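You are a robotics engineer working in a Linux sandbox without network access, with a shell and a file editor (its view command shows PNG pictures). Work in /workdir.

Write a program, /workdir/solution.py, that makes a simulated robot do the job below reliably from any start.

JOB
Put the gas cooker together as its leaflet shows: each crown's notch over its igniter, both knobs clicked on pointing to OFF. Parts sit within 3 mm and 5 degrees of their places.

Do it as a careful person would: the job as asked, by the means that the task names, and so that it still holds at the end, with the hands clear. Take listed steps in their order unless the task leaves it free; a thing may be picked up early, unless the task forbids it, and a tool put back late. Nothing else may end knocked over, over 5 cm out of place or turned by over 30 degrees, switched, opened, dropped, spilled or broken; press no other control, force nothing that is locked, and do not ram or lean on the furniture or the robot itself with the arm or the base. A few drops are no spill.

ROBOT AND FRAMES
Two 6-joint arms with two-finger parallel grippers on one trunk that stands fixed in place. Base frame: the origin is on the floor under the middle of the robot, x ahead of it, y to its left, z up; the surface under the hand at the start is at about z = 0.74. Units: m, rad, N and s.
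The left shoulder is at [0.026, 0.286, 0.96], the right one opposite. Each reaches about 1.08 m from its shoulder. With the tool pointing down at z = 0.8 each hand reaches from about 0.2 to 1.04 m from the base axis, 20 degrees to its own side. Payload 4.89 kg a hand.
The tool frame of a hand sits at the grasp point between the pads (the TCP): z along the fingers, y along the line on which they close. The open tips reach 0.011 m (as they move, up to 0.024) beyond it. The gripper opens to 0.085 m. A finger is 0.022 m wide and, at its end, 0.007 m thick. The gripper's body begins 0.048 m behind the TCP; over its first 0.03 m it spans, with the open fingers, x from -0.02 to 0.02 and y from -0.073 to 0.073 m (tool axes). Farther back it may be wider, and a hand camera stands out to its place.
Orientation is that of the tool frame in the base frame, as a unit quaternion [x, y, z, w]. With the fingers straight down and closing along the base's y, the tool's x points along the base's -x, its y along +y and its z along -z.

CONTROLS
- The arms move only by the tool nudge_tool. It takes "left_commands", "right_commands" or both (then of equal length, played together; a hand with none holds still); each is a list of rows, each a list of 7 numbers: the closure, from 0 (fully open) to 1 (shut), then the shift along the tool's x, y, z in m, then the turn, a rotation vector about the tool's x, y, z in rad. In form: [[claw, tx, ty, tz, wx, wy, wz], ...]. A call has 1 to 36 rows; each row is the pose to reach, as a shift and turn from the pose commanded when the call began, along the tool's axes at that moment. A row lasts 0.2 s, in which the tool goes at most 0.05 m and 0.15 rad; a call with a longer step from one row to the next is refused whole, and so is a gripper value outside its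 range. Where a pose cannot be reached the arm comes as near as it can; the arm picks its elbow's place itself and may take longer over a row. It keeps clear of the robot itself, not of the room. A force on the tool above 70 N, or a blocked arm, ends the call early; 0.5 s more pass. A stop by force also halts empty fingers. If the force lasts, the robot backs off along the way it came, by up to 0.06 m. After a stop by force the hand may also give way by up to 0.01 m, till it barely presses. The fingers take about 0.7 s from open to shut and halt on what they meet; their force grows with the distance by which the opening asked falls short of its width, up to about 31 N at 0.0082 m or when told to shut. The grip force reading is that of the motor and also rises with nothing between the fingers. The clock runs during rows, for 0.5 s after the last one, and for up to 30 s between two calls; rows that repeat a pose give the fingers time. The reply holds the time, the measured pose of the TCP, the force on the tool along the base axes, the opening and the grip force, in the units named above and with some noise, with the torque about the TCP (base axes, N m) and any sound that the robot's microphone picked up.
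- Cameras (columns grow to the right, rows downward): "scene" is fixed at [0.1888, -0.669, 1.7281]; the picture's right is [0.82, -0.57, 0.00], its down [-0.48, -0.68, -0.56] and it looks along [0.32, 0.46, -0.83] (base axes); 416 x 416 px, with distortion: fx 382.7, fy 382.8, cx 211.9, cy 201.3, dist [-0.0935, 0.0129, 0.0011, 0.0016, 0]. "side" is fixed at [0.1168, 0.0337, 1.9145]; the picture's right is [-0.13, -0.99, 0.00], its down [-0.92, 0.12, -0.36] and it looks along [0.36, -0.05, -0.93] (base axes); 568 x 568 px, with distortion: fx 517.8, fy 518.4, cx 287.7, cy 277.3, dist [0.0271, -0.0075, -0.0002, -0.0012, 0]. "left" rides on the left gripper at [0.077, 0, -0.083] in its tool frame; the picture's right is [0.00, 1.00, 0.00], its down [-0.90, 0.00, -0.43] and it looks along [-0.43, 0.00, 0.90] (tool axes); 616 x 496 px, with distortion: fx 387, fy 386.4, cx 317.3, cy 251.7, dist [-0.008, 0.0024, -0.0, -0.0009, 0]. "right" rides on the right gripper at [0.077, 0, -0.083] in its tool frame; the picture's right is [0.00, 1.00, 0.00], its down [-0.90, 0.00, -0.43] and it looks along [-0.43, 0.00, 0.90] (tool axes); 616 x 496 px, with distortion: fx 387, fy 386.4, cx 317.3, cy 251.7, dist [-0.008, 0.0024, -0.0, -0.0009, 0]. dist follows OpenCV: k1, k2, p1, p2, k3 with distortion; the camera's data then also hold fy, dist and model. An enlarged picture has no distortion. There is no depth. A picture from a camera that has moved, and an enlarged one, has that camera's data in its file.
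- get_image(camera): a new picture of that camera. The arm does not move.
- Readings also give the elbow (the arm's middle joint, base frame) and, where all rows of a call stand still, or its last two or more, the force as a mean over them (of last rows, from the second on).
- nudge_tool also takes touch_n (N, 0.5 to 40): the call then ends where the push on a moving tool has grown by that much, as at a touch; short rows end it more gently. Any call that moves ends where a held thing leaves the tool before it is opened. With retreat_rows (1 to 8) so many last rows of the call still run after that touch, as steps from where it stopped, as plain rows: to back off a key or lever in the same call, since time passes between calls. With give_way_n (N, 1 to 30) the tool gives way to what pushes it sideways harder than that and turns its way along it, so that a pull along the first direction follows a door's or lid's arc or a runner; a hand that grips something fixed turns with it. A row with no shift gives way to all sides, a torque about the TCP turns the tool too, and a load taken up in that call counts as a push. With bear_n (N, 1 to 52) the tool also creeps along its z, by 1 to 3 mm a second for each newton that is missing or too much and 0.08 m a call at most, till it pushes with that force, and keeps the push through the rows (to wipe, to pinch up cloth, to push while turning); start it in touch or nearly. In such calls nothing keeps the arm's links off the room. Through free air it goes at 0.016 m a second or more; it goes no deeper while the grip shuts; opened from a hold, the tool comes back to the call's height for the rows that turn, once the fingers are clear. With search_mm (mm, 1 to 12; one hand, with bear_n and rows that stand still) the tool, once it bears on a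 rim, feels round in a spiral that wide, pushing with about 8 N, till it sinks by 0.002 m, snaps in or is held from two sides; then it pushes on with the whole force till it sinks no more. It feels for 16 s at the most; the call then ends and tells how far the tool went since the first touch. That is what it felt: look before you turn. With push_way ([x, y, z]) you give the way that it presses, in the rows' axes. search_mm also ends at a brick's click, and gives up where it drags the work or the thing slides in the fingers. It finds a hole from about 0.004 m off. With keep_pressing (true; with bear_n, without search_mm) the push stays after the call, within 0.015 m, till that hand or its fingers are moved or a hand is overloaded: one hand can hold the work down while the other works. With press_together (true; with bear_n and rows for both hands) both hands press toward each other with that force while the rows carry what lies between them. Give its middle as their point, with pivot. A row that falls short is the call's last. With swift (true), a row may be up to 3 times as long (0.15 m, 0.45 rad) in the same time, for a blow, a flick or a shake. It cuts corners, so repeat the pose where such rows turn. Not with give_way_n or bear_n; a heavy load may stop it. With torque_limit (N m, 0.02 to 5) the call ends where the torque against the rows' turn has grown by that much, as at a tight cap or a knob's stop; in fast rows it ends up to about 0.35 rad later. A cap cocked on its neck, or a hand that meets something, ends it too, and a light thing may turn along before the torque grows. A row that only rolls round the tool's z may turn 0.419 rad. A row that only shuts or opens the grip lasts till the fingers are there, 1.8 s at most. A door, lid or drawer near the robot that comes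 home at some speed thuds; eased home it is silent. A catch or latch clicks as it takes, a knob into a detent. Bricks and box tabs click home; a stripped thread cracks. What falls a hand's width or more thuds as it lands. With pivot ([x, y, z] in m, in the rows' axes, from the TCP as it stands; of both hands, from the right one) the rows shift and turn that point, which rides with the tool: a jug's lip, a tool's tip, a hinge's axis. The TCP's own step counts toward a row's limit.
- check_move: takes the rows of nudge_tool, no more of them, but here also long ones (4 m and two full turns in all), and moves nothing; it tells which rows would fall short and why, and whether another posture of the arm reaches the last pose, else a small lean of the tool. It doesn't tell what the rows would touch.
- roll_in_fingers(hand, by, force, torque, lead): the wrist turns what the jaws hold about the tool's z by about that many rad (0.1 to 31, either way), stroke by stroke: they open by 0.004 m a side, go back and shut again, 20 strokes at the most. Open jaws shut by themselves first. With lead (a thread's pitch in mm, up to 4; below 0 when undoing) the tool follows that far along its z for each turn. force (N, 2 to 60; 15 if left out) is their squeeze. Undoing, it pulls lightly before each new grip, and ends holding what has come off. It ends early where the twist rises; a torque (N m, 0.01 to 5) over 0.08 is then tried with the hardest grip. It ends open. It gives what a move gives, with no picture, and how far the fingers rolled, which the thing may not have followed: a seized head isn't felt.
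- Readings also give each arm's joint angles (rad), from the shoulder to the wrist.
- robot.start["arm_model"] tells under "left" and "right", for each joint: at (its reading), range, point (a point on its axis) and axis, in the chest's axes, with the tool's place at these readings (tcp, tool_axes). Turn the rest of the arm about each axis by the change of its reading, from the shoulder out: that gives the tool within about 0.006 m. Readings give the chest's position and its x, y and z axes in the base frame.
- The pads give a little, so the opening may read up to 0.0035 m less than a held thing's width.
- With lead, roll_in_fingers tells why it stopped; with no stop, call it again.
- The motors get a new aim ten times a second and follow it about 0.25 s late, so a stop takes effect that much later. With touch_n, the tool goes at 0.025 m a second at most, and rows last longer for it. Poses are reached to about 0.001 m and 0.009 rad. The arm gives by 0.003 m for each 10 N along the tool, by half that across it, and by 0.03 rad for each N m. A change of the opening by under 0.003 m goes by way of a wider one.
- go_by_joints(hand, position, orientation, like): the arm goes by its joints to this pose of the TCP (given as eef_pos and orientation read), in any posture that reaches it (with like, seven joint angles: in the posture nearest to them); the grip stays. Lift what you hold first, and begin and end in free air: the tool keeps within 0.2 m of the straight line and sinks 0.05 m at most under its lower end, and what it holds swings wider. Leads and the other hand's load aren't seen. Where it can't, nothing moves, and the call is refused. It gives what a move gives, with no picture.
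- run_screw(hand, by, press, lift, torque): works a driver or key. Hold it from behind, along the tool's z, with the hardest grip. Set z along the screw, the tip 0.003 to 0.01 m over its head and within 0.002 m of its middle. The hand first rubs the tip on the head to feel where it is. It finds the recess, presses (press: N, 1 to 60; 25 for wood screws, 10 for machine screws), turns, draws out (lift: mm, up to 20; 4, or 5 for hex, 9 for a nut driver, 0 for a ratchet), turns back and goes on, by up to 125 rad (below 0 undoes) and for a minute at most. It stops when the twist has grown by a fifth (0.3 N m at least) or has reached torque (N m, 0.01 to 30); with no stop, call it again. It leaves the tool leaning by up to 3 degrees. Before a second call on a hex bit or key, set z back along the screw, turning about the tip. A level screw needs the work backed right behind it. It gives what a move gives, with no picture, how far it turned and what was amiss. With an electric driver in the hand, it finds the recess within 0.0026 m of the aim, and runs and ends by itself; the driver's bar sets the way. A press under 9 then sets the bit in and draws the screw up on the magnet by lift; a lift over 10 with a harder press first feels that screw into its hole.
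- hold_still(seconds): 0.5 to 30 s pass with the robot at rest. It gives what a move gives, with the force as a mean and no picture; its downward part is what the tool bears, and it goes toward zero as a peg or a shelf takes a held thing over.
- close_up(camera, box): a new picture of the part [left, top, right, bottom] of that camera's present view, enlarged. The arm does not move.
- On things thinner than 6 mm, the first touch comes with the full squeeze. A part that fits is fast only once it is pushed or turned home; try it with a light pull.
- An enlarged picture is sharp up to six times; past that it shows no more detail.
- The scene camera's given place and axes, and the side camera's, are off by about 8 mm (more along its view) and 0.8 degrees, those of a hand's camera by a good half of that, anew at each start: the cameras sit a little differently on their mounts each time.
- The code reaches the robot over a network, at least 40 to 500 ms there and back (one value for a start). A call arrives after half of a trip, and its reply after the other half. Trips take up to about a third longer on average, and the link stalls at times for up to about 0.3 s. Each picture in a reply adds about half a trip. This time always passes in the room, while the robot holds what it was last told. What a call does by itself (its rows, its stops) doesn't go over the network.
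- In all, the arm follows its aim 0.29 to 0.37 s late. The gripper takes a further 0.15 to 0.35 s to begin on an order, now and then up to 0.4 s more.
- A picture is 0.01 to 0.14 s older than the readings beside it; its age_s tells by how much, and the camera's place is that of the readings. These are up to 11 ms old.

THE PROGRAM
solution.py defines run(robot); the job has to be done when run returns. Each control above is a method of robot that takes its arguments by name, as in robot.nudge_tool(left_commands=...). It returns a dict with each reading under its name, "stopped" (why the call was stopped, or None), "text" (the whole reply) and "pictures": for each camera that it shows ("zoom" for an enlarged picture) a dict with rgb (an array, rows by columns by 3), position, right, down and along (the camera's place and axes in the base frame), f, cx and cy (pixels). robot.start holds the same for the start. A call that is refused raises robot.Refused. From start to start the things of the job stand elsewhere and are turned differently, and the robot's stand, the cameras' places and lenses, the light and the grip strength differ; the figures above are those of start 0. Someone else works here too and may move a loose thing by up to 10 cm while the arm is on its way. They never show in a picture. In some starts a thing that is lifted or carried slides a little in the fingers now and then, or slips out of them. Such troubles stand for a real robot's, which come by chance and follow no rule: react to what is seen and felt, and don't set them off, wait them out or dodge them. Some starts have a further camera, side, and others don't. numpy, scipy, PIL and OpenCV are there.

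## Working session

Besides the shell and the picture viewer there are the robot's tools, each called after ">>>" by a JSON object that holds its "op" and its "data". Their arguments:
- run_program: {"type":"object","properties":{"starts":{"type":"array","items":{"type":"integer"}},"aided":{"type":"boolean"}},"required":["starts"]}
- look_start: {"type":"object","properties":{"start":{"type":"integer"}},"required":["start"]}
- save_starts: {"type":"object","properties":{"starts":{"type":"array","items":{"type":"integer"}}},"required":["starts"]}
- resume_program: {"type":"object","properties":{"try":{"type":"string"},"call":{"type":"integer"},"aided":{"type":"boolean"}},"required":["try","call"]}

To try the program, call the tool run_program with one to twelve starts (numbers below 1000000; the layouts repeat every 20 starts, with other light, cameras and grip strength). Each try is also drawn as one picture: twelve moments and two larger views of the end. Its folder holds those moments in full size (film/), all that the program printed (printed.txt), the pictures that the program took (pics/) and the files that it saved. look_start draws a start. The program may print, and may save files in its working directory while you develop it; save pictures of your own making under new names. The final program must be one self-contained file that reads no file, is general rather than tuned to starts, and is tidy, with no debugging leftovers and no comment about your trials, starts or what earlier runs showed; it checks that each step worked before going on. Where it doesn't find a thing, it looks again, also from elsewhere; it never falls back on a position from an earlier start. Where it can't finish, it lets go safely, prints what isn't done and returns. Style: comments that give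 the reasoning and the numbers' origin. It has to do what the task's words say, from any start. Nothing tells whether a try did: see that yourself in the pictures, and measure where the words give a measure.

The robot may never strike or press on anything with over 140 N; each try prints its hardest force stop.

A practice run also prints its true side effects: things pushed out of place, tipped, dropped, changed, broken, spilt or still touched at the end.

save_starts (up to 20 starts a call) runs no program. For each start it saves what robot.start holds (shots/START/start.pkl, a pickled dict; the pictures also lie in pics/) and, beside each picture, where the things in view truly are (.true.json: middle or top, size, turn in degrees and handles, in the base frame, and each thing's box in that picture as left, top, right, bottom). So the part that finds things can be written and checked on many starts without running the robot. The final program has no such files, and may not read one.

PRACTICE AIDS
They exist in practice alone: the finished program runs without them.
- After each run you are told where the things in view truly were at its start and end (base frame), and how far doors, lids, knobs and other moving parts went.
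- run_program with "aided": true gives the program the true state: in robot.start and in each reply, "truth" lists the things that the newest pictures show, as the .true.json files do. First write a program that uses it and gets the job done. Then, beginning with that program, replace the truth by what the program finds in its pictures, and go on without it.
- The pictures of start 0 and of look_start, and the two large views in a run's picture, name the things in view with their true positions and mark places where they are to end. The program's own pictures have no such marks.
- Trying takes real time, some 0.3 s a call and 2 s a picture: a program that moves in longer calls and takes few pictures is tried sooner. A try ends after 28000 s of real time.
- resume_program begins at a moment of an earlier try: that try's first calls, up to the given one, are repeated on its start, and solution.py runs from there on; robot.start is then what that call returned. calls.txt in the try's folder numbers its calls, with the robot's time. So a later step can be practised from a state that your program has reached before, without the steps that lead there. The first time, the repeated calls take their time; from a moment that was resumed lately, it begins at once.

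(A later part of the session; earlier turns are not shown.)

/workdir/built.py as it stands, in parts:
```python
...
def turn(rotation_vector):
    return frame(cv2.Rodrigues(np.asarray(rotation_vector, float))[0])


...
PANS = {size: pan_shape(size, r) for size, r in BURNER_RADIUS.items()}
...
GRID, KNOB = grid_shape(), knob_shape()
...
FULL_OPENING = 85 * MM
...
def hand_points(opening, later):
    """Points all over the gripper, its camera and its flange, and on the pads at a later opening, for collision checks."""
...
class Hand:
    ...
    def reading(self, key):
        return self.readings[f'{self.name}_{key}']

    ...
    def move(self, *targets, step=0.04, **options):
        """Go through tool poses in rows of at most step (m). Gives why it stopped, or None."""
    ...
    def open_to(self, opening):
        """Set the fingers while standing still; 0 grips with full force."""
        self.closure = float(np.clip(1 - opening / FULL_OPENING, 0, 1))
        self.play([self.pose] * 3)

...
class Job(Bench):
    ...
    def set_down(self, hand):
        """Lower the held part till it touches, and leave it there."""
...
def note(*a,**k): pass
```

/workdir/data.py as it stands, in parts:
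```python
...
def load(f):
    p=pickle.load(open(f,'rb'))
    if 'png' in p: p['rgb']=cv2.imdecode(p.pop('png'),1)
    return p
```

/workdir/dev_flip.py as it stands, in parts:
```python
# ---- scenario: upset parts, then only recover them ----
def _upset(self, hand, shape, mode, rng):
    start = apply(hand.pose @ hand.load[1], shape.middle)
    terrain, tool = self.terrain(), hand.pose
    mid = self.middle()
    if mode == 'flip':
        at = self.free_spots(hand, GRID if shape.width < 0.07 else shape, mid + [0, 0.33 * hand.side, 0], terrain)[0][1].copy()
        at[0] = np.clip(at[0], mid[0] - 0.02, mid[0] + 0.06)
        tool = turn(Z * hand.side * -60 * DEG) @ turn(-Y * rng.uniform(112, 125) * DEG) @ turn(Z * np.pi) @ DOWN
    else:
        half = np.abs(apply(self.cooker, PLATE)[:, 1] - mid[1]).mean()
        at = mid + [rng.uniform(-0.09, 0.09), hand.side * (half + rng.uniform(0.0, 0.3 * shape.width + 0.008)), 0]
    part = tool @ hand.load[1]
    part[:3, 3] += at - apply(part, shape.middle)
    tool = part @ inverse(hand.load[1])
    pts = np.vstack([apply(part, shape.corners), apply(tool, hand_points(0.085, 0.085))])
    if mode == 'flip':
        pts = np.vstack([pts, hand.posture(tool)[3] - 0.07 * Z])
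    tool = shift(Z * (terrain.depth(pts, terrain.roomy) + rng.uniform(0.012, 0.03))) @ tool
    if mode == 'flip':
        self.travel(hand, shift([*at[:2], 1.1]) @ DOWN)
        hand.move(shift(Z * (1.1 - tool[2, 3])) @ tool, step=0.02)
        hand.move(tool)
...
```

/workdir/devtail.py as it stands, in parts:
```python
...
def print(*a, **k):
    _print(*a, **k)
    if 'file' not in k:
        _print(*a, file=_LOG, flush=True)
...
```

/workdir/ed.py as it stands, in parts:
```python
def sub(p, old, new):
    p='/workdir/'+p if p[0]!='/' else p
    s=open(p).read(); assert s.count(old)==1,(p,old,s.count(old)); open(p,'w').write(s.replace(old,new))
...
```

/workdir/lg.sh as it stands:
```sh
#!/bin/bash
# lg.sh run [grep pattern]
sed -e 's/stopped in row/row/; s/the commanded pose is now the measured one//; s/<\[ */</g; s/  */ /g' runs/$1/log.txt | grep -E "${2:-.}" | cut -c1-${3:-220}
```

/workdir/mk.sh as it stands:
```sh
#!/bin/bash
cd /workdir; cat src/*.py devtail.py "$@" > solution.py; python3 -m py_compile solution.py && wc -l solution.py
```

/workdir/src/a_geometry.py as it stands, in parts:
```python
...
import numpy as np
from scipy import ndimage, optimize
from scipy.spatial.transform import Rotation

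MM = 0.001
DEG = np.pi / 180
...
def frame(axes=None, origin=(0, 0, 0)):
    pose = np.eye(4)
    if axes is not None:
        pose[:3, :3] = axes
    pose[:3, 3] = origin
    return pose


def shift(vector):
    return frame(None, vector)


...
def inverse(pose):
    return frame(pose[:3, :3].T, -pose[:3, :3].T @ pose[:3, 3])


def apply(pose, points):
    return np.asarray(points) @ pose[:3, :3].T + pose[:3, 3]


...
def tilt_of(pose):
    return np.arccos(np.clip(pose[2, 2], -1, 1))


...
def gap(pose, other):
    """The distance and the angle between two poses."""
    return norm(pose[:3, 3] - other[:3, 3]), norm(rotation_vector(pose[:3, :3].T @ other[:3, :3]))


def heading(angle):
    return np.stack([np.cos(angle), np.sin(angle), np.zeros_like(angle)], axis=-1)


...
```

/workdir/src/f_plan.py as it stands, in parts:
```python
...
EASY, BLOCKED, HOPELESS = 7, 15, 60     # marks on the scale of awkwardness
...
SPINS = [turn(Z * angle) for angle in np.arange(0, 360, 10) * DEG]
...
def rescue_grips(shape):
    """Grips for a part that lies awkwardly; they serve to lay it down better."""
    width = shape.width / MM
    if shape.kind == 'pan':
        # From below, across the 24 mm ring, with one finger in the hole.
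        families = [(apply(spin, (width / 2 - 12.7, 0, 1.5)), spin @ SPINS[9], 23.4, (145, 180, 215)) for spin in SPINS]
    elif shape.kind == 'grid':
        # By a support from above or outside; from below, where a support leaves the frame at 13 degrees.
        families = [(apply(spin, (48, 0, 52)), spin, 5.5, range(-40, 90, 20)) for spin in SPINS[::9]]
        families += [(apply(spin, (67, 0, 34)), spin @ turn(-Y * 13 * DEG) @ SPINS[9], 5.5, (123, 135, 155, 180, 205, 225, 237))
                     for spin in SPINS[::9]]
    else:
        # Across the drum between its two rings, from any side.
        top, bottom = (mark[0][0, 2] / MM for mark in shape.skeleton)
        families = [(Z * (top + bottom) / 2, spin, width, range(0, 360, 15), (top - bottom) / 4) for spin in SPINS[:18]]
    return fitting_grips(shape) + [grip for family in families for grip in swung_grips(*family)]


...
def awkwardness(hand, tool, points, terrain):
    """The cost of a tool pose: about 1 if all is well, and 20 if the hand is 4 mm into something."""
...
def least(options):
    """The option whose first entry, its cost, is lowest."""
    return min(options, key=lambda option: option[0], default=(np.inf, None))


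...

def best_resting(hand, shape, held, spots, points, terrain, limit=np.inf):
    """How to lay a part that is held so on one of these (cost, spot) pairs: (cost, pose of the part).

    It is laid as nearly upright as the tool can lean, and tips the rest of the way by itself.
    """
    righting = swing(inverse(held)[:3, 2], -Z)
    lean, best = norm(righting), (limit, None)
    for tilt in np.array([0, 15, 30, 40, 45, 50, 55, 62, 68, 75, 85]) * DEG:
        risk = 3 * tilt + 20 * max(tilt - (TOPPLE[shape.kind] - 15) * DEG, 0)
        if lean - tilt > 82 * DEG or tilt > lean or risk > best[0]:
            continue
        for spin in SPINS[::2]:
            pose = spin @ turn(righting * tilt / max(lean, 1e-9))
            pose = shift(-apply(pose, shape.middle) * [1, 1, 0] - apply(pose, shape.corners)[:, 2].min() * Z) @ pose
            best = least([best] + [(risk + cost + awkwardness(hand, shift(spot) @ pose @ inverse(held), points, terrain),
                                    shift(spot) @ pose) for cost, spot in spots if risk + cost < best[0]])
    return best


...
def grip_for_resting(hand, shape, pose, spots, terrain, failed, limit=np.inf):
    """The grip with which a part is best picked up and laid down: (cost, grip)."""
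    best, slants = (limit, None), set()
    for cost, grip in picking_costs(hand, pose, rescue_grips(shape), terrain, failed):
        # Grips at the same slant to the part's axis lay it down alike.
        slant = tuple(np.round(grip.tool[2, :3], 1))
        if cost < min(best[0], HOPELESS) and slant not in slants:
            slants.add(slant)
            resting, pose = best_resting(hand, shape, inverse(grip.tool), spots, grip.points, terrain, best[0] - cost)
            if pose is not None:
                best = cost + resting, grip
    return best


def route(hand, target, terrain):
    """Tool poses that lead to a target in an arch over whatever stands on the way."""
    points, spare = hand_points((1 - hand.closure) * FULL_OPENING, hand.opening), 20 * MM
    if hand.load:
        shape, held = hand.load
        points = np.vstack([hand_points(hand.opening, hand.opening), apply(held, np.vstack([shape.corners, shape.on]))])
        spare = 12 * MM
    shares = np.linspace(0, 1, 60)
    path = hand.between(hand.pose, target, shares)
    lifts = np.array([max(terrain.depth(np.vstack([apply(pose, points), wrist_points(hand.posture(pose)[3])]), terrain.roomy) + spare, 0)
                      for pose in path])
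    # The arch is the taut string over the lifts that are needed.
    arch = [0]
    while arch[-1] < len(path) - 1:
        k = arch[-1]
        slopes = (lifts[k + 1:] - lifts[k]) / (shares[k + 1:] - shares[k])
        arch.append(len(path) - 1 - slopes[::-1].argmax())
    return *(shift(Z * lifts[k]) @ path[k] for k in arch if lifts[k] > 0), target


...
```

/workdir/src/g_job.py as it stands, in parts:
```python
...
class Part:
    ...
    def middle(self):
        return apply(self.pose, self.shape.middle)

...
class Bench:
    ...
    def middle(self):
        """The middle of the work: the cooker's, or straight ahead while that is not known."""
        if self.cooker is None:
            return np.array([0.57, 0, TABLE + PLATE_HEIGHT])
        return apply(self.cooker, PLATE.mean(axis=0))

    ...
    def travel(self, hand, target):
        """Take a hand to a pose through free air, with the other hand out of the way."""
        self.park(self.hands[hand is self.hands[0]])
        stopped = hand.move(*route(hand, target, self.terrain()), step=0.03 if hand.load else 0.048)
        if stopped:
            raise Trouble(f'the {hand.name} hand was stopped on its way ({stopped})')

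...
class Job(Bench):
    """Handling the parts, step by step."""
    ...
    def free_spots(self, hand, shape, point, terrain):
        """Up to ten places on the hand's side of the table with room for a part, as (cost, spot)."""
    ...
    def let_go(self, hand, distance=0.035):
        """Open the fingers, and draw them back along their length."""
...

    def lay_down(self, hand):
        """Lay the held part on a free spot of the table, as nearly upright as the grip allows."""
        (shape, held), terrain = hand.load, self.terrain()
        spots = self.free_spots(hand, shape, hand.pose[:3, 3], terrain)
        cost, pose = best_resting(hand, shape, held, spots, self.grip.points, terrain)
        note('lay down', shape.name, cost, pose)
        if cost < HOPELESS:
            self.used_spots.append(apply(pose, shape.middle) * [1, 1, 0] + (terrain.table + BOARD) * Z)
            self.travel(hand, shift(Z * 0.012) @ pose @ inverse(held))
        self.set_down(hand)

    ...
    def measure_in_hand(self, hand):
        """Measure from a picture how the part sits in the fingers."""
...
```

View /workdir/v/p1.png

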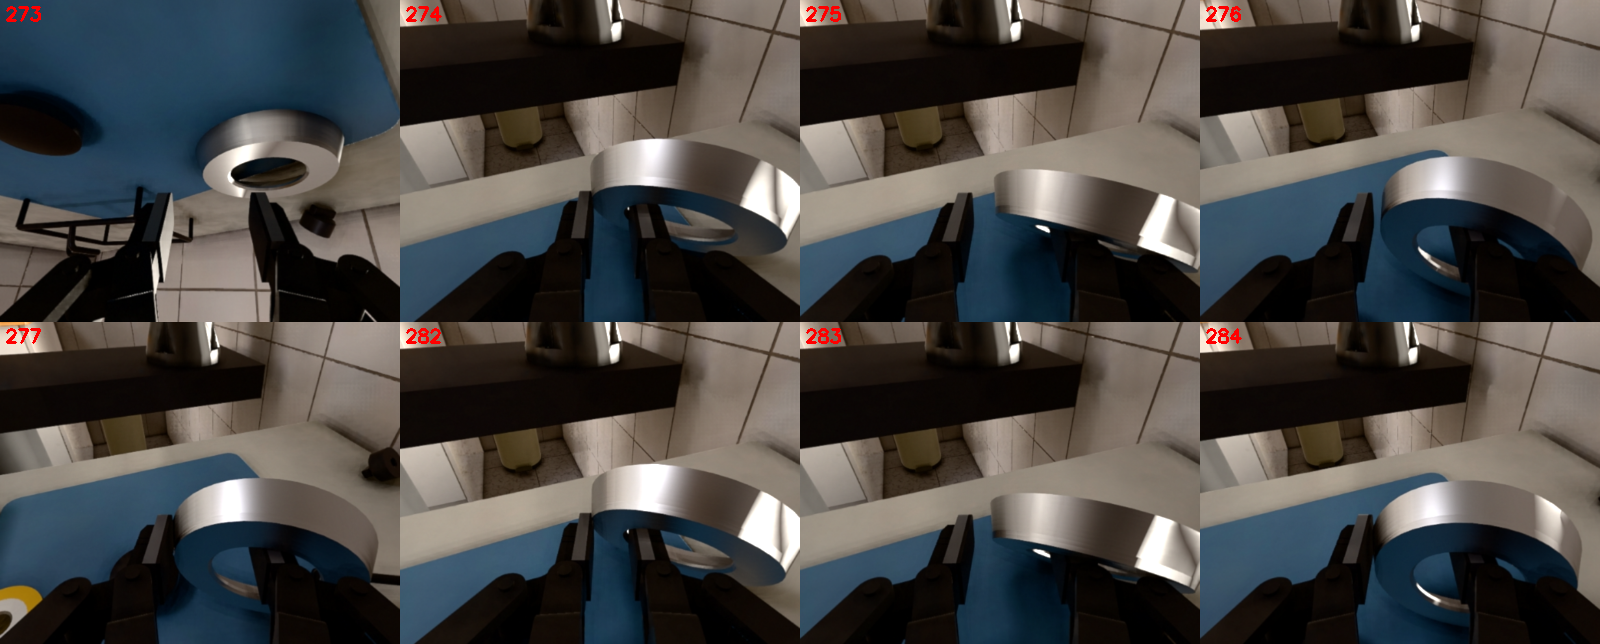

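```bash
cd /workdir && cat ed.py && cat > e1.py <<'E'
from ed import *
sub('src/a_geometry.py', 'from scipy import ndimage, optimize\n', 'from scipy import ndimage, optimize, spatial\n')
sub('src/f_plan.py', '''def route(hand, target, terrain):''', '''def best_meeting(giver, taker, point, terrain):
    """How a part is best passed from hand to hand at a point: (cost, pose of the part, the taker's grip).

    The taker grips it from its upper side, and the two tools lean toward each other alike.
    """
    shape, offered = giver.load[0], inverse(giver.load[1])
    points = hand_points(giver.opening + 16 * MM, giver.opening)
    occupied, options = spatial.cKDTree(apply(offered, points)), []
    for grip in rescue_grips(shape):
        if grip.tool[2, 2] < -0.4 and occupied.query(apply(grip.tool, grip.points))[0].min() > 15 * MM:
            halves = [offered[:3, 2] + sign * grip.tool[:3, 2] for sign in (-1, 1)]
            for across in heading(np.array([45, 65, 90, 115, 135]) * DEG * taker.side):
                axes = Rotation.align_vectors([across, -Z], halves)[0].as_matrix()
                pose = frame(axes, point) @ shift(-shape.middle)
                options.append((grip.penalty + awkwardness(giver, pose @ offered, points, terrain)
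                                + awkwardness(taker, pose @ grip.tool, grip.points, terrain), pose, grip))
    return min(options, key=lambda option: option[0], default=(np.inf, None, None))


def route(hand, target, terrain):''')
sub('src/g_job.py', '''    def lay_down(self, hand):''', '''    def hand_over(self, giver):
        """Have the other hand take the held part from its upper side. Gives the hand that then holds it."""
        taker, terrain = self.hands[giver is self.hands[0]], self.terrain()
        cost, pose, grip = best_meeting(giver, taker, self.middle() + [-0.08, 0, 0.22], terrain)
        note('meeting', cost, pose, grip and pose @ grip.tool, grip and pose @ inverse(giver.load[1]))
        if cost > BLOCKED:
            return giver
        self.travel(giver, pose @ inverse(giver.load[1]))
        self.measure_in_hand(giver)
        shape, held = giver.load
        target = giver.pose @ held @ grip.tool
        taker.closure = 1 - (grip.width + 20 * MM) / FULL_OPENING
        if not (taker.move(*route(taker, target @ shift(-Z * 0.06), terrain)) or taker.move(target, step=0.005, touch_n=6)):
            taker.open_to(0)
        note('taken', taker.opening, gap(taker.pose, target), giver.reading('wrist_force'))
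        if gap(taker.pose, target)[0] > 5 * MM or not 1.5 * MM < taker.opening < grip.width + 4 * MM:
            self.let_go(taker, 0.06)
            return giver
        taker.load = shape, inverse(taker.pose) @ giver.pose @ held
        self.let_go(giver, 0.06)
        self.grip = grip
        return taker

    def lay_down(self, hand):''')
sub('src/g_job.py', '''        (shape, held), terrain = hand.load, self.terrain()
        spots = self.free_spots(hand, shape, hand.pose[:3, 3], terrain)
''', '''        if hand.load[0].width > FULL_OPENING and hand.load[1][2, 2] > 0:
            # A pan or grid that is held from below would tip onto the fingers and hang there.
            hand = self.hand_over(hand)
        (shape, held), terrain = hand.load, self.terrain()
        spots = self.free_spots(hand, shape, hand.pose[:3, 3], terrain)
''')
E
python3 e1.py && cat > t24.py <<'E'
from dbg import *
import pickle
class R: pass
st=pickle.load(open('shots/0/start.pkl','rb')); r=R(); r.start=st
job=Job(r); job.cooker=shift([0.6,0,0.802])
for h in job.hands: h.cooker=job.cooker
T=job.terrain()
for shape in (PANS['small'],PANS['large'],GRID):
  for giver,taker in (job.hands,job.hands[::-1]):
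    seen=set()
    for g in rescue_grips(shape):
        key=tuple(np.round(g.tool[2,:3],1))
        if g.tool[2,2]<=0 or key in seen: continue
        seen.add(key)
        giver.load=shape,inverse(g.tool); giver.readings[giver.name+'_gripper_width']=g.width
        t=time.time(); c,p,gr=best_meeting(giver,taker,job.middle()+[-0.08,0,0.22],T)
        print(shape.name,giver.name,key,'%.1f'%c, p is not None and ['%.0f'%(180-tilt_of(p@x.tool)/DEG) for x in (g,gr)], '%.1fs'%(time.time()-t))
E
python3 t24.py | sed 's/np.float64//g'
```

```text
def sub(p, old, new):
    p='/workdir/'+p if p[0]!='/' else p
    s=open(p).read(); assert s.count(old)==1,(p,old,s.count(old)); open(p,'w').write(s.replace(old,new))
def between(p, a, b, new):
    p='/workdir/'+p; s=open(p).read(); i=s.index(a); j=s.index(b,i); open(p,'w').write(s[:i]+new+s[j:])
small drip pan left ((0.6), (0.0), (0.8)) 2.3 ['62', '62'] 0.3s
small drip pan left ((-0.6), (0.0), (0.8)) 2.2 ['62', '62'] 0.3s
small drip pan left ((0.0), (0.0), (1.0)) 3.4 ['80', '80'] 0.3s
small drip pan right ((0.6), (0.0), (0.8)) 2.3 ['62', '62'] 0.3s
small drip pan right ((-0.6), (0.0), (0.8)) 2.2 ['62', '62'] 0.3s
small drip pan right ((0.0), (0.0), (1.0)) 3.4 ['79', '80'] 0.3s
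large drip pan left ((0.6), (0.0), (0.8)) 2.3 ['62', '62'] 0.4s
large drip pan left ((-0.6), (0.0), (0.8)) 2.2 ['62', '62'] 0.4s
large drip pan left ((0.0), (0.0), (1.0)) 3.4 ['80', '80'] 0.4s
large drip pan right ((0.6), (0.0), (0.8)) 2.3 ['62', '62'] 0.4s
large drip pan right ((-0.6), (0.0), (0.8)) 2.2 ['62', '62'] 0.6s
large drip pan right ((0.0), (0.0), (1.0)) 3.4 ['79', '80'] 0.4s
grid left ((0.8), (-0.2), (0.5)) 1.6 ['41', '41'] 1.8s
grid left ((-0.8), (0.2), (0.5)) 1.2 ['31', '31'] 1.5s
grid left ((0.7), (-0.2), (0.7)) 1.4 ['37', '37'] 1.5s
grid left ((-0.7), (0.2), (0.7)) 1.4 ['37', '37'] 1.7s
grid left ((0.4), (-0.2), (0.9)) 1.9 ['47', '47'] 1.3s
grid left ((-0.4), (0.2), (0.9)) 1.8 ['47', '47'] 1.4s
grid left ((0.0), (-0.2), (1.0)) 2.5 ['60', '60'] 1.3s
grid left ((0.0), (0.2), (1.0)) 2.5 ['60', '60'] 1.4s
grid left ((-0.4), (-0.2), (0.9)) 1.9 ['47', '47'] 1.4s
grid left ((0.4), (0.2), (0.9)) 1.9 ['47', '47'] 1.5s
grid left ((-0.7), (-0.2), (0.7)) 1.4 ['37', '37'] 1.4s
grid left ((0.7), (0.2), (0.7)) 1.4 ['37', '37'] 1.3s
grid left ((-0.8), (-0.2), (0.5)) 1.2 ['31', '31'] 1.5s
grid left ((0.8), (0.2), (0.5)) 1.6 ['41', '41'] 1.5s
grid right ((0.8), (-0.2), (0.5)) 1.6 ['41', '41'] 1.5s
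grid right ((-0.8), (0.2), (0.5)) 1.2 ['31', '31'] 1.6s
grid right ((0.7), (-0.2), (0.7)) 1.4 ['37', '37'] 1.6s
grid right ((-0.7), (0.2), (0.7)) 1.4 ['37', '37'] 1.6s
grid right ((0.4), (-0.2), (0.9)) 1.9 ['47', '47'] 1.5s
grid right ((-0.4), (0.2), (0.9)) 1.9 ['47', '47'] 1.4s
grid right ((0.0), (-0.2), (1.0)) 2.5 ['60', '60'] 1.3s
grid right ((0.0), (0.2), (1.0)) 2.5 ['60', '60'] 1.4s
grid right ((-0.4), (-0.2), (0.9)) 1.8 ['47', '47'] 1.5s
grid right ((0.4), (0.2), (0.9)) 1.9 ['47', '47'] 1.6s
grid right ((-0.7), (-0.2), (0.7)) 1.4 ['37', '37'] 1.6s
grid right ((0.7), (0.2), (0.7)) 1.4 ['37', '37'] 1.8s
grid right ((-0.8), (-0.2), (0.5)) 1.2 ['31', '31'] 1.6s
grid right ((0.8), (0.2), (0.5)) 1.6 ['41', '41'] 1.5s
```

```bash
cd /workdir && cat > e1.py <<'E'
from ed import *
sub('src/f_plan.py', '(123, 135, 155, 180, 205, 225, 237))\n                     for spin', '(135, 155, 180, 205, 225))\n                     for spin')
sub('src/f_plan.py', '[0, 15, 30, 40, 45, 50, 55, 62, 68, 75, 85]', '[0, 15, 30, 40, 45, 50, 55, 62, 68, 75, 85, 110, 150]')
sub('src/f_plan.py', '''def best_resting(''', '''def must_change_hands(shape, held):
    """A pan or grid that is held from below would, if laid down at a tilt, tip onto the fingers and hang there."""
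    return shape.width > FULL_OPENING and held[2, 2] > 0


def best_resting(''')
sub('src/f_plan.py', '''        if cost < min(best[0], HOPELESS) and slant not in slants:
''', '''        if must_change_hands(shape, inverse(grip.tool)):
            best = least([best, (cost + 6 + 3 * grip.tool[2, 2], grip)])
        elif cost < min(best[0], HOPELESS) and slant not in slants:
''')
sub('src/g_job.py', '''        if hand.load[0].width > FULL_OPENING and hand.load[1][2, 2] > 0:
            # A pan or grid that is held from below would tip onto the fingers and hang there.
''', '''        if must_change_hands(*hand.load):
''')
E
python3 e1.py && cat > dev_plan.py <<'E'
def PLAN(rng):
    return [('grid', 'flip'), ('small drip pan', 'flip'), ('large drip pan', 'flip'), ('small drip pan', 'flip')]
E
sed -i 's/rng.uniform(112, 125)/(rng.uniform(112, 125) if shape.kind != "pan" else rng.uniform(125, 135))/' dev_flip.py; ./mk.sh dev_flip.py dev_plan.py
```

```text
2081 solution.py
```

>>> {"op": "run_program", "data": {"starts": [120,124,129,132], "aided": true}}

```text
start 120: the program ran to its end; ended at 346 s after 147 calls; force stops 0; side effects: cooker pan large was dropped, not set down; cooker grate large was dropped, not set down; cooker pan small was dropped, not set down; picture: runs/020_start120/film.png
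truly, at the start (base frame, m): cooker body middle [0.504, -0.07, 0.788], turned -90.0 degrees; large drip pan middle [0.413, -0.48, 0.756], turned -57.0 degrees; large burner crown middle [0.501, -0.349, 0.76], turned 137.0 degrees; large cooker ring cap middle [0.595, -0.349, 0.756], turned -21.0 degrees; square cooker grid middle [0.645, -0.504, 0.772], turned 78.0 degrees; small drip pan middle [0.382, 0.323, 0.756], turned -170.0 degrees; small burner crown middle [0.519, 0.18, 0.76], turned -26.0 degrees; small cooker ring cap middle [0.691, 0.207, 0.756], turned 80.0 degrees; square cooker grid middle [0.643, 0.394, 0.772], turned 156.0 degrees; gas knob middle [0.677, 0.039, 0.754], turned -94.0 degrees; gas knob middle [0.392, 0.201, 0.762], turned -20.0 degrees; parts board middle [0.503, -0.421, 0.744], turned -93.0 degrees; parts board middle [0.528, 0.276, 0.744], turned -88.0 degrees; gas cooker leaflet middle [0.833, -0.062, 0.873], turned -87.0 degrees
truly, at the end (base frame, m): cooker body middle [0.504, -0.07, 0.788], turned -90.0 degrees; large drip pan middle [0.546, -0.485, 0.756], turned -114.0 degrees; large burner crown middle [0.501, -0.349, 0.76], turned 137.0 degrees; large cooker ring cap middle [0.595, -0.349, 0.756], turned -21.0 degrees; square cooker grid middle [0.369, 0.364, 0.775], turned 115.0 degrees; small drip pan middle [0.513, 0.25, 0.756], turned 100.0 degrees; small burner crown middle [0.519, 0.178, 0.76], turned -27.0 degrees; small cooker ring cap middle [0.691, 0.207, 0.756], turned 80.0 degrees; square cooker grid middle [0.643, 0.394, 0.772], turned 156.0 degrees; gas knob middle [0.677, 0.039, 0.754], turned -94.0 degrees; gas knob middle [0.392, 0.201, 0.762], turned -20.0 degrees; parts board middle [0.503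, -0.421, 0.744], turned -93.0 degrees; parts board middle [0.528, 0.276, 0.744], turned -88.0 degrees
Not done: large drip pan, small drip pan, large crown, small crown, large cap, small cap, grid of the large burner, grid of the small burner, knob of the large burner, knob of the small burner.

start 124: the program ran to its end; ended at 415 s after 186 calls; force stops 0; side effects: cooker pan large was dropped, not set down; cooker pan small was dropped, not set down; cooker grate large was dropped, not set down; picture: runs/020_start124/film.png
truly, at the start (base frame, m): cooker body middle [0.604, -0.07, 0.788], turned -90.0 degrees; large drip pan middle [0.49, -0.495, 0.756], turned -170.0 degrees; large burner crown middle [0.702, -0.394, 0.76], turned -10.0 degrees; large cooker ring cap middle [0.554, -0.379, 0.756], turned -83.0 degrees; square cooker grid middle [0.649, -0.531, 0.772], turned 1.0 degrees; small drip pan middle [0.506, 0.371, 0.756], turned -79.0 degrees; small burner crown middle [0.435, 0.22, 0.76], turned 11.0 degrees; small cooker ring cap middle [0.624, 0.219, 0.756], turned -75.0 degrees; square cooker grid middle [0.733, 0.365, 0.772], turned -36.0 degrees; gas knob middle [0.48, -0.377, 0.762], turned 2.0 degrees; gas knob middle [0.738, 0.184, 0.762], turned 168.0 degrees; parts board middle [0.604, -0.402, 0.744], turned -90.0 degrees; parts board middle [0.598, 0.278, 0.744], turned -95.0 degrees
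truly, at the end (base frame, m): cooker body middle [0.604, -0.07, 0.788], turned -90.0 degrees; large drip pan middle [0.565, -0.52, 0.756], turned 51.0 degrees; large burner crown middle [0.702, -0.394, 0.76], turned -10.0 degrees; large cooker ring cap middle [0.554, -0.379, 0.756], turned -83.0 degrees; square cooker grid middle [0.583, 0.365, 0.78], turned 139.0 degrees; small drip pan middle [0.599, 0.408, 0.775], turned 64.0 degrees; small burner crown middle [0.434, 0.221, 0.76], turned 11.0 degrees; small cooker ring cap middle [0.624, 0.219, 0.756], turned -75.0 degrees; square cooker grid middle [0.734, 0.365, 0.772], turned -36.0 degrees; gas knob middle [0.48, -0.377, 0.762], turned 2.0 degrees; gas knob middle [0.738, 0.184, 0.762], turned 168.0 degrees; parts board middle [0.598, 0.278, 0.744], turned -95.0 degrees; parts board middle [0.604, -0.402, 0.744], turned -90.0 degrees
Not done: large drip pan, small drip pan, large crown, small crown, large cap, small cap, grid of the large burner, grid of the small burner, knob of the large burner, knob of the small burner.

start 129: the program ran to its end; ended at 531 s after 242 calls; force stops 0; side effects: cooker pan large was dropped, not set down; cooker pan small was dropped, not set down; cooker grate large was dropped, not set down; picture: runs/020_start129/film.png
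truly, at the start (base frame, m): cooker body middle [0.604, 0.03, 0.788], turned -90.0 degrees; large drip pan middle [0.513, -0.421, 0.756], turned 125.0 degrees; large burner crown middle [0.454, -0.259, 0.76], turned -25.0 degrees; large cooker ring cap middle [0.592, -0.254, 0.756], turned 22.0 degrees; square cooker grid middle [0.722, -0.398, 0.772], turned -158.0 degrees; small drip pan middle [0.472, 0.399, 0.756], turned 167.0 degrees; small burner crown middle [0.428, 0.262, 0.755], turned 4.0 degrees; small cooker ring cap middle [0.632, 0.319, 0.756], turned -128.0 degrees; square cooker grid middle [0.735, 0.48, 0.772], turned -178.0 degrees; gas knob middle [0.782, -0.225, 0.754], turned 26.0 degrees; gas knob middle [0.779, 0.275, 0.759], turned 65.0 degrees; parts board middle [0.604, 0.362, 0.744], turned -90.0 degrees; parts board middle [0.604, -0.33, 0.744], turned -84.0 degrees; gas cooker leaflet middle [0.929, 0.028, 0.873], turned -92.0 degrees
truly, at the end (base frame, m): cooker body middle [0.604, 0.03, 0.788], turned -90.0 degrees; large drip pan middle [0.529, -0.337, 0.756], turned 74.0 degrees; large burner crown middle [0.454, -0.259, 0.76], turned -25.0 degrees; large cooker ring cap middle [0.591, -0.253, 0.756], turned 25.0 degrees; square cooker grid middle [0.696, -0.381, 0.776], turned 0.0 degrees; small drip pan middle [0.668, 0.316, 0.756], turned 2.0 degrees; small burner crown middle [0.428, 0.262, 0.755], turned 3.0 degrees; small cooker ring cap middle [0.668, 0.314, 0.757], turned -137.0 degrees; square cooker grid middle [0.736, 0.479, 0.772], turned -178.0 degrees; gas knob middle [0.782, -0.225, 0.754], turned 26.0 degrees; gas knob middle [0.779, 0.275, 0.759], turned 65.0 degrees; parts board middle [0.604, 0.362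, 0.744], turned -90.0 degrees; parts board middle [0.604, -0.33, 0.744], turned -84.0 degrees
The small cap is in the way.
The small cap is in the way.
The small cap is in the way.
The small cap is in the way.
Not done: large drip pan, small drip pan, large crown, small crown, large cap, small cap, grid of the large burner, grid of the small burner, knob of the large burner, knob of the small burner.

start 132: the program ran to its end; ended at 382 s after 182 calls; force stops 0; side effects: cooker pan large was dropped, not set down; cooker pan small was dropped, not set down; cooker grate large was dropped, not set down; picture: runs/020_start132/film.png
truly, at the start (base frame, m): cooker body middle [0.654, -0.07, 0.788], turned -90.0 degrees; large drip pan middle [0.595, -0.504, 0.756], turned 27.0 degrees; large burner crown middle [0.49, -0.329, 0.76], turned -60.0 degrees; large cooker ring cap middle [0.639, -0.317, 0.756], turned -90.0 degrees; square cooker grid middle [0.782, -0.495, 0.772], turned -10.0 degrees; small drip pan middle [0.535, 0.383, 0.756], turned -162.0 degrees; small burner crown middle [0.84, 0.118, 0.752], turned -27.0 degrees; small cooker ring cap middle [0.639, 0.177, 0.756], turned -90.0 degrees; square cooker grid middle [0.752, 0.387, 0.772], turned 64.0 degrees; gas knob middle [0.831, -0.099, 0.754], turned 134.0 degrees; gas knob middle [0.72, 0.182, 0.762], turned -51.0 degrees; parts board middle [0.654, 0.262, 0.744], turned -90.0 degrees; parts board middle [0.654, -0.402, 0.744], turned -90.0 degrees
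truly, at the end (base frame, m): cooker body middle [0.654, -0.07, 0.788], turned -90.0 degrees; large drip pan middle [0.697, -0.442, 0.756], turned 156.0 degrees; large burner crown middle [0.49, -0.329, 0.76], turned -60.0 degrees; large cooker ring cap middle [0.635, -0.317, 0.756], turned -88.0 degrees; square cooker grid middle [0.589, 0.263, 0.776], turned -178.0 degrees; small drip pan middle [0.778, 0.216, 0.77], turned 19.0 degrees; small burner crown middle [0.84, 0.118, 0.752], turned -27.0 degrees; small cooker ring cap middle [0.639, 0.178, 0.756], turned -90.0 degrees; square cooker grid middle [0.752, 0.387, 0.772], turned 64.0 degrees; gas knob middle [0.831, -0.099, 0.754], turned 134.0 degrees; gas knob middle [0.787, 0.161, 0.762], turned -22.0 degrees; parts board middle [0.654, 0.262, 0.744], turned -90.0 degrees; parts board middle [0.654, -0.402, 0.744], turned -90.0 degrees
Not done: large drip pan, small drip pan, large crown, small crown, large cap, small cap, grid of the large burner, grid of the small burner, knob of the large burner, knob of the small burner.
```

```bash
cd /workdir && grep RESULT runs/020_start*/log.txt | cut -c1-200; for s in 120 124 129 132; do ./lg.sh 020_start$s 'meeting|taken|Trouble|in hand|call' 200 | head -20; done
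```

```text
runs/020_start120/log.txt:RESULT grid flip p20 [170, 8]
runs/020_start120/log.txt:RESULT large drip pan flip p33 [0, 0]
runs/020_start124/log.txt:RESULT grid flip p20 [180, 1]
runs/020_start124/log.txt:RESULT small drip pan flip p33 [30, 28]
runs/020_start124/log.txt:RESULT large drip pan flip p42 [0, 0]
runs/020_start124/log.txt:RESULT small drip pan flip p50 [29, 26]
runs/020_start129/log.txt:RESULT grid flip p20 [15, 0]
runs/020_start129/log.txt:RESULT small drip pan flip p29 [179, 'room', 'small!', 'small!', 'to!', 'small!', 'small!', 'room']
runs/020_start129/log.txt:RESULT large drip pan flip p60 [31, 0]
runs/020_start132/log.txt:RESULT grid flip p20 [180, 0]
runs/020_start132/log.txt:RESULT small drip pan flip p30 [0, 22]
runs/020_start132/log.txt:RESULT large drip pan flip p38 [9, 0]
runs/020_start132/log.txt:RESULT small drip pan flip p47 [24, 20]
 [52 p18] call right None {'heard': 'thud'} <553.3 -520.3 1101.2] tilt 179.8 yaw 179.8> [0.7, 1.3, -0.1] 
 [65 p23] meeting 1.44 <391.3 -86.2 1025.7] tilt 96.8 yaw 77.2> <441.3 -41.1 1080.1] tilt 142.8 yaw -146.9> <451.9 -125.9 1042.2] tilt 142.8 yaw -126.6> 
 [67 p24] in hand grid 0.879 <13.2 72.7 5.2] tilt 46.3 yaw 178.8> <13.4 72.9 4.2] tilt 46.5 yaw -180.0> | vs truth [-0.8 -0.8 0.9] tilt 96.8/97 yaw 43.8
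 [70 p24] taken 0.006 (0.00232 0.00702) [-0.7, 0.6, -1.2] 
Trouble: a move was refused (row 1 steps farther than a row can; nothing moved).
 [109 p31] call right None {'heard': 'thud'} <497.7 -526.8 1008.8] tilt 46.6 yaw -120.1> [0.2, -1.4, -0.2] 
Trouble: a move was refused (row 1 steps farther than a row can; nothing moved).
 [144 p40] call left row 16 (left hand): the held thing left the tool; {} <469.7 204. 914.8] tilt 163.2 yaw 135.7> [0.0, 0.0, 0.2] 
Trouble: the small drip pan slipped out of the fingers.
 [52 p18] call right None {'heard': 'thud'} <652.7 -560.5 1100. ] tilt 179.7 yaw 179.9> [0.2, 0.2, 0.5] 
 [71 p26] meeting 2.51 <525.3 -90.7 1035.6] tilt 117.9 yaw -142.7> <470.6 -28.4 1060.6] tilt 120.4 yaw 107.2> <573. -36.1 1043.6] tilt 120.4 yaw 149.4> 
 [73 p27] in hand grid 0.687 <-0.7 -72.8 0.8] tilt 13.8 yaw -90.4> <0. -72.9 -0.1] tilt 13.0 yaw -90.0> | vs truth [ 0.8 -0.5 -0.2] tilt 118.1/118 yaw 0.0
 [76 p27] taken 0.006 (0.000718 0.007) [2.2, 1.4, -1.5] 
 [96 p31] call left row 5 (left hand): the arm was blocked (forearm on something outside); {'the left forearm leant on something, up to 70 N': ''} <607.2 405.2 1109.1] tilt 170.0 yaw -170.0> [-0.7, 0.
 [97 p31] call left row 3 (left hand): the arm was blocked (forearm on something outside); {'the left forearm leant on something, up to 23 N': ''} <608.7 403.9 1109.2] tilt 166.9 yaw -167.3> [0.5, 1.0
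 [98 p31] call left None {'the left forearm leant on something, up to 20 N': '', 'heard': 'thud'} <608.3 403.4 1109. ] tilt 166.9 yaw -167.5> [-0.9, 0.2, 0.1] 
 [99 p31] call left None {'the left forearm leant on something, up to 20 N': ''} <608.3 403.4 1109. ] tilt 166.9 yaw -167.5> [0.1, 0.0, 0.2] 
 [100 p31] call left None {'the left forearm leant on something, up to 20 N': ''} <602.4 422.3 1100.3] tilt 179.7 yaw -179.5> [0.2, -0.1, 0.4] 
 [133 p40] call right None {'heard': 'thud'} <549.1 -524.8 982.1] tilt 53.1 yaw -119.8> [0.5, -0.2, -0.7] 
 [164 p48] call left row 4 (left hand): the arm was blocked (forearm on something outside); {'the left forearm leant on something, up to 21 N': ''} <604.9 421.4 1108.9] tilt 172.0 yaw -172.4> [-0.3, -
 [165 p48] call left row 3 (left hand): the arm was blocked (forearm on something outside); {'the left forearm leant on something, up to 66 N': ''} <605.5 405.3 1109.4] tilt 170.0 yaw -170.7> [0.2, 0.
 [166 p48] call left None {'heard': 'thud'} <605.6 404.8 1109.5] tilt 169.9 yaw -170.7> [-0.3, 0.1, 0.3] 
 [50 p18] call right None {'heard': 'thud'} <644.3 -392.1 940.2] tilt 63.7 yaw -119.6> [-0.1, 0.0, -1.4] 
 [52 p18] call right None {'heard': 'thud'} <651. -378.2 1104.8] tilt 179.8 yaw -179.9> [-0.2, -0.6, -0.4] 
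 [83 p27] call left row 20 (left hand): the arm was blocked (forearm on something outside); {'the left forearm leant on something, up to 75 N': ''} <526.6 393.8 1078.7] tilt 107.2 yaw -136.1> [-0.4, 0
 [84 p27] call left row 3 (left hand): the arm was blocked; {'the left forearm leant on something, up to 78 N': ''} <523.9 377.3 1066.3] tilt 101.7 yaw -138.5> [-0.2, -0.6, -0.9] 
 [85 p27] call left None {'heard': 'thud'} <523.8 377.3 1066.4] tilt 101.7 yaw -138.6> [0.6, -0.4, 0.9] 
Trouble: the fingers did not close on the small cap as expected.
Trouble: the fingers did not close on the small cap as expected.
Trouble: the fingers did not get down to the small cap.
Trouble: the fingers did not close on the small cap as expected.
Trouble: the fingers did not close on the small cap as expected.
 [168 p55] call left row 1 (left hand): the held thing left the tool; {} <659.3 302.6 780. ] tilt 179.1 yaw -179.8> [-1.7, 0.2, 12.4] 
 [189 p58] call right None {'heard': 'thud'} <595.3 -388.2 1001.3] tilt 45.8 yaw -120.2> [0.0, -0.4, -0.2] 
 [52 p18] call right None {'heard': 'thud'} <703.2 -401.6 1100.6] tilt 179.7 yaw -180.0> [-0.1, 0.1, 0.3] 
 [65 p23] meeting 1.9 <548.2 -91.5 1029.9] tilt 106.4 yaw -153.7> <598.6 -35. 1071.9] tilt 132.8 yaw -117.9> <505.3 -33.3 1041.9] tilt 132.8 yaw -144.5> 
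 [67 p24] in hand grid 0.842 <5.9 -73.9 2.5] tilt 29.1 yaw -0.2> <8. -72.9 0.2] tilt 28.0 yaw 0.0> | vs truth [ 0.3 -0.4 1. ] tilt 106.4/106 yaw -0.3
 [70 p24] taken 0.006 (0.00149 0.00809) [0.7, -0.6, -1.7] 
 [90 p28] call left row 25 (left hand): the arm was blocked; {'the left forearm leant on something, up to 19 N': ''} <657.5 268.5 1080.8] tilt 118.2 yaw 48.5> [0.2, 0.7, -0.1] 
 [91 p28] call left row 3 (left hand): the arm was blocked; {'the left forearm leant on something, up to 27 N': ''} <658. 254.9 1080.1] tilt 117.0 yaw 46.2> [0.0, 0.3, -1.2] 
 [92 p28] call left None {'heard': 'thud'} <658.1 254.9 1080. ] tilt 117.0 yaw 46.1> [-0.2, -0.4, 0.9] 
 [125 p36] call right None {'heard': 'thud'} <720.2 -488.3 1006.8] tilt 47.1 yaw -119.9> [-0.3, 0.6, 0.5] 
 [159 p45] call left row 26 (left hand): the arm was blocked; {'the left forearm leant on something, up to 53 N': ''} <659.6 256.7 1083.2] tilt 118.0 yaw 46.6> [-0.1, 0.1, 0.4] 
 [160 p45] call left row 4 (left hand): the arm was blocked; {'the left forearm leant on something, up to 26 N': ''} <665.4 257.6 1074.5] tilt 112.8 yaw 38.6> [0.3, -0.4, -0.6] 
 [161 p45] call left None {'heard': 'thud'} <665.4 257.6 1074.7] tilt 112.8 yaw 38.7> [0.5, -0.2, 0.3] 
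 [162 p45] call left row 3 (left hand): the arm was blocked; {'the left forearm leant on something, up to 21 N': ''} <664.9 257.2 1086.7] tilt 112.9 yaw 38.4> [0.5, 0.0, 0.1] 
 [163 p45] call left None {'the left forearm leant on something, up to 9 N': ''} <703. 220.5 1099.6] tilt 179.7 yaw 179.7> [-0.1, 0.7, -0.4] 
```

```bash
cd /workdir && python3 - <<'E'
s=open('dev_flip.py').read()
src=open('src/f_plan.py').read()
f=src[src.index('def best_meeting'):src.index('def route')].replace('def best_meeting','def _under_meeting').replace('grip.tool[2, 2] < -0.4','grip.tool[2, 2] > 0.4')
s=s.replace('''def _upset(self, hand, shape, mode, rng):
''', f+'''def _upset(self, hand, shape, mode, rng):
    if mode == 'flip' and shape.kind == 'pan':
        global best_meeting
        keep, best_meeting = best_meeting, _under_meeting
        try: hand = self.hand_over(hand)
        finally: best_meeting = keep
        terrain = self.terrain()
        at = self.free_spots(hand, shape, self.middle() + [0, 0.33 * hand.side, 0], terrain)[0][1].copy()
        poses = [shift(at + Z * 0.016) @ spin @ turn(X * np.pi) for spin in SPINS]
        pose = least((awkwardness(hand, p @ inverse(hand.load[1]), self.grip.points, terrain), p) for p in poses)[1]
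        self.travel(hand, shift(Z * 0.012) @ pose @ inverse(hand.load[1]))
        self.set_down(hand)
        return at
''')
open('dev_flip.py','w').write(s)
E
cat > dev_plan.py <<'E'
def PLAN(rng):
    return [('small drip pan', 'flip'), ('large drip pan', 'flip')]
E
./mk.sh dev_flip.py dev_plan.py
```

```text
2112 solution.py
```

>>> {"op": "run_program", "data": {"starts": [120,124,127], "aided": true}}

```text
start 120: the program ran to its end; ended at 1591 s after 677 calls; force stops 0; side effects: none; picture: runs/021_start120/film.png
truly, at the start (base frame, m): cooker body middle [0.504, -0.07, 0.788], turned -90.0 degrees; large drip pan middle [0.413, -0.48, 0.756], turned -57.0 degrees; large burner crown middle [0.501, -0.349, 0.76], turned 137.0 degrees; large cooker ring cap middle [0.595, -0.349, 0.756], turned -21.0 degrees; square cooker grid middle [0.645, -0.504, 0.772], turned 78.0 degrees; small drip pan middle [0.382, 0.323, 0.756], turned -170.0 degrees; small burner crown middle [0.519, 0.18, 0.76], turned -26.0 degrees; small cooker ring cap middle [0.691, 0.207, 0.756], turned 80.0 degrees; square cooker grid middle [0.643, 0.394, 0.772], turned 156.0 degrees; gas knob middle [0.677, 0.039, 0.754], turned -94.0 degrees; gas knob middle [0.392, 0.201, 0.762], turned -20.0 degrees; parts board middle [0.503, -0.421, 0.744], turned -93.0 degrees; parts board middle [0.528, 0.276, 0.744], turned -88.0 degrees; gas cooker leaflet middle [0.833, -0.062, 0.873], turned -87.0 degrees
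truly, at the end (base frame, m): cooker body middle [0.504, -0.07, 0.788], turned -90.0 degrees; large drip pan middle [0.414, -0.483, 0.756], turned -54.0 degrees; large burner crown middle [0.501, -0.349, 0.76], turned 137.0 degrees; large cooker ring cap middle [0.595, -0.349, 0.756], turned -21.0 degrees; square cooker grid middle [0.645, -0.504, 0.772], turned 78.0 degrees; small drip pan middle [0.471, -0.479, 0.767], turned -161.0 degrees; small burner crown middle [0.519, 0.179, 0.76], turned -26.0 degrees; small cooker ring cap middle [0.691, 0.207, 0.756], turned 80.0 degrees; square cooker grid middle [0.643, 0.394, 0.772], turned 156.0 degrees; gas knob middle [0.677, 0.039, 0.754], turned -94.0 degrees; gas knob middle [0.392, 0.201, 0.762], turned -20.0 degrees; parts board middle [0.503, -0.421, 0.744], turned -93.0 degrees; parts board middle [0.528, 0.276, 0.744], turned -88.0 degrees
Not done: large drip pan, small drip pan, large crown, small crown, large cap, small cap, grid of the large burner, grid of the small burner, knob of the large burner, knob of the small burner.

start 124: the program ran to its end; ended at 400 s after 160 calls; force stops 0; side effects: none; picture: runs/021_start124/film.png
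truly, at the start (base frame, m): cooker body middle [0.604, -0.07, 0.788], turned -90.0 degrees; large drip pan middle [0.49, -0.495, 0.756], turned -170.0 degrees; large burner crown middle [0.702, -0.394, 0.76], turned -10.0 degrees; large cooker ring cap middle [0.554, -0.379, 0.756], turned -83.0 degrees; square cooker grid middle [0.649, -0.531, 0.772], turned 1.0 degrees; small drip pan middle [0.506, 0.371, 0.756], turned -79.0 degrees; small burner crown middle [0.435, 0.22, 0.76], turned 11.0 degrees; small cooker ring cap middle [0.624, 0.219, 0.756], turned -75.0 degrees; square cooker grid middle [0.733, 0.365, 0.772], turned -36.0 degrees; gas knob middle [0.48, -0.377, 0.762], turned 2.0 degrees; gas knob middle [0.738, 0.184, 0.762], turned 168.0 degrees; parts board middle [0.604, -0.402, 0.744], turned -90.0 degrees; parts board middle [0.598, 0.278, 0.744], turned -95.0 degrees
truly, at the end (base frame, m): cooker body middle [0.604, -0.07, 0.788], turned -90.0 degrees; large drip pan middle [0.528, -0.414, 0.766], turned 27.0 degrees; large burner crown middle [0.702, -0.394, 0.76], turned -10.0 degrees; large cooker ring cap middle [0.554, -0.38, 0.756], turned -83.0 degrees; square cooker grid middle [0.649, -0.531, 0.772], turned 1.0 degrees; small drip pan middle [0.523, 0.301, 0.756], turned -136.0 degrees; small burner crown middle [0.435, 0.22, 0.76], turned 11.0 degrees; small cooker ring cap middle [0.624, 0.219, 0.756], turned -75.0 degrees; square cooker grid middle [0.733, 0.365, 0.772], turned -36.0 degrees; gas knob middle [0.473, -0.368, 0.762], turned -6.0 degrees; gas knob middle [0.738, 0.184, 0.762], turned 168.0 degrees; parts board middle [0.604, -0.402, 0.744], turned -90.0 degrees; parts board middle [0.598, 0.278, 0.744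], turned -95.0 degrees
Not done: large drip pan, small drip pan, large crown, small crown, large cap, small cap, grid of the large burner, grid of the small burner, knob of the large burner, knob of the small burner.

start 127: the program ran to its end; ended at 507 s after 207 calls; force stops 0; side effects: none; picture: runs/021_start127/film.png
truly, at the start (base frame, m): cooker body middle [0.508, 0.072, 0.788], turned -174.0 degrees; large drip pan middle [0.387, -0.393, 0.755], turned -77.0 degrees; large burner crown middle [0.36, -0.251, 0.76], turned 42.0 degrees; large cooker ring cap middle [0.536, -0.196, 0.756], turned 79.0 degrees; square cooker grid middle [0.573, -0.345, 0.772], turned 75.0 degrees; small drip pan middle [0.389, 0.521, 0.756], turned -104.0 degrees; small burner crown middle [0.455, 0.273, 0.752], turned -149.0 degrees; small cooker ring cap middle [0.533, 0.345, 0.756], turned -144.0 degrees; square cooker grid middle [0.548, 0.539, 0.772], turned 93.0 degrees; gas knob middle [0.645, -0.183, 0.762], turned -74.0 degrees; gas knob middle [0.673, 0.347, 0.762], turned -67.0 degrees; parts board middle [0.504, -0.252, 0.744], turned -90.0 degrees; gas cooker leaflet middle [0.837, 0.099, 0.873], turned -91.0 degrees; parts board middle [0.521, 0.417, 0.744], turned -87.0 degrees
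truly, at the end (base frame, m): cooker body middle [0.508, 0.072, 0.788], turned -174.0 degrees; large drip pan middle [0.64, -0.173, 0.756], turned 17.0 degrees; large burner crown middle [0.36, -0.251, 0.76], turned 42.0 degrees; large cooker ring cap middle [0.536, -0.196, 0.756], turned 80.0 degrees; square cooker grid middle [0.573, -0.345, 0.772], turned 75.0 degrees; small drip pan middle [0.489, -0.173, 0.765], turned 45.0 degrees; small burner crown middle [0.457, 0.273, 0.752], turned -152.0 degrees; small cooker ring cap middle [0.533, 0.345, 0.756], turned -144.0 degrees; square cooker grid middle [0.548, 0.539, 0.772], turned 93.0 degrees; gas knob middle [0.645, -0.182, 0.762], turned -74.0 degrees; gas knob middle [0.673, 0.347, 0.762], turned -67.0 degrees; parts board middle [0.504, -0.252, 0.744], turned -90.0 degrees; parts board middle [0.521, 0.417, 0.744], turned -87.0 degrees
Not done: large drip pan, small drip pan, large crown, small crown, large cap, small cap, grid of the large burner, grid of the small burner, knob of the large burner, knob of the small burner.
```

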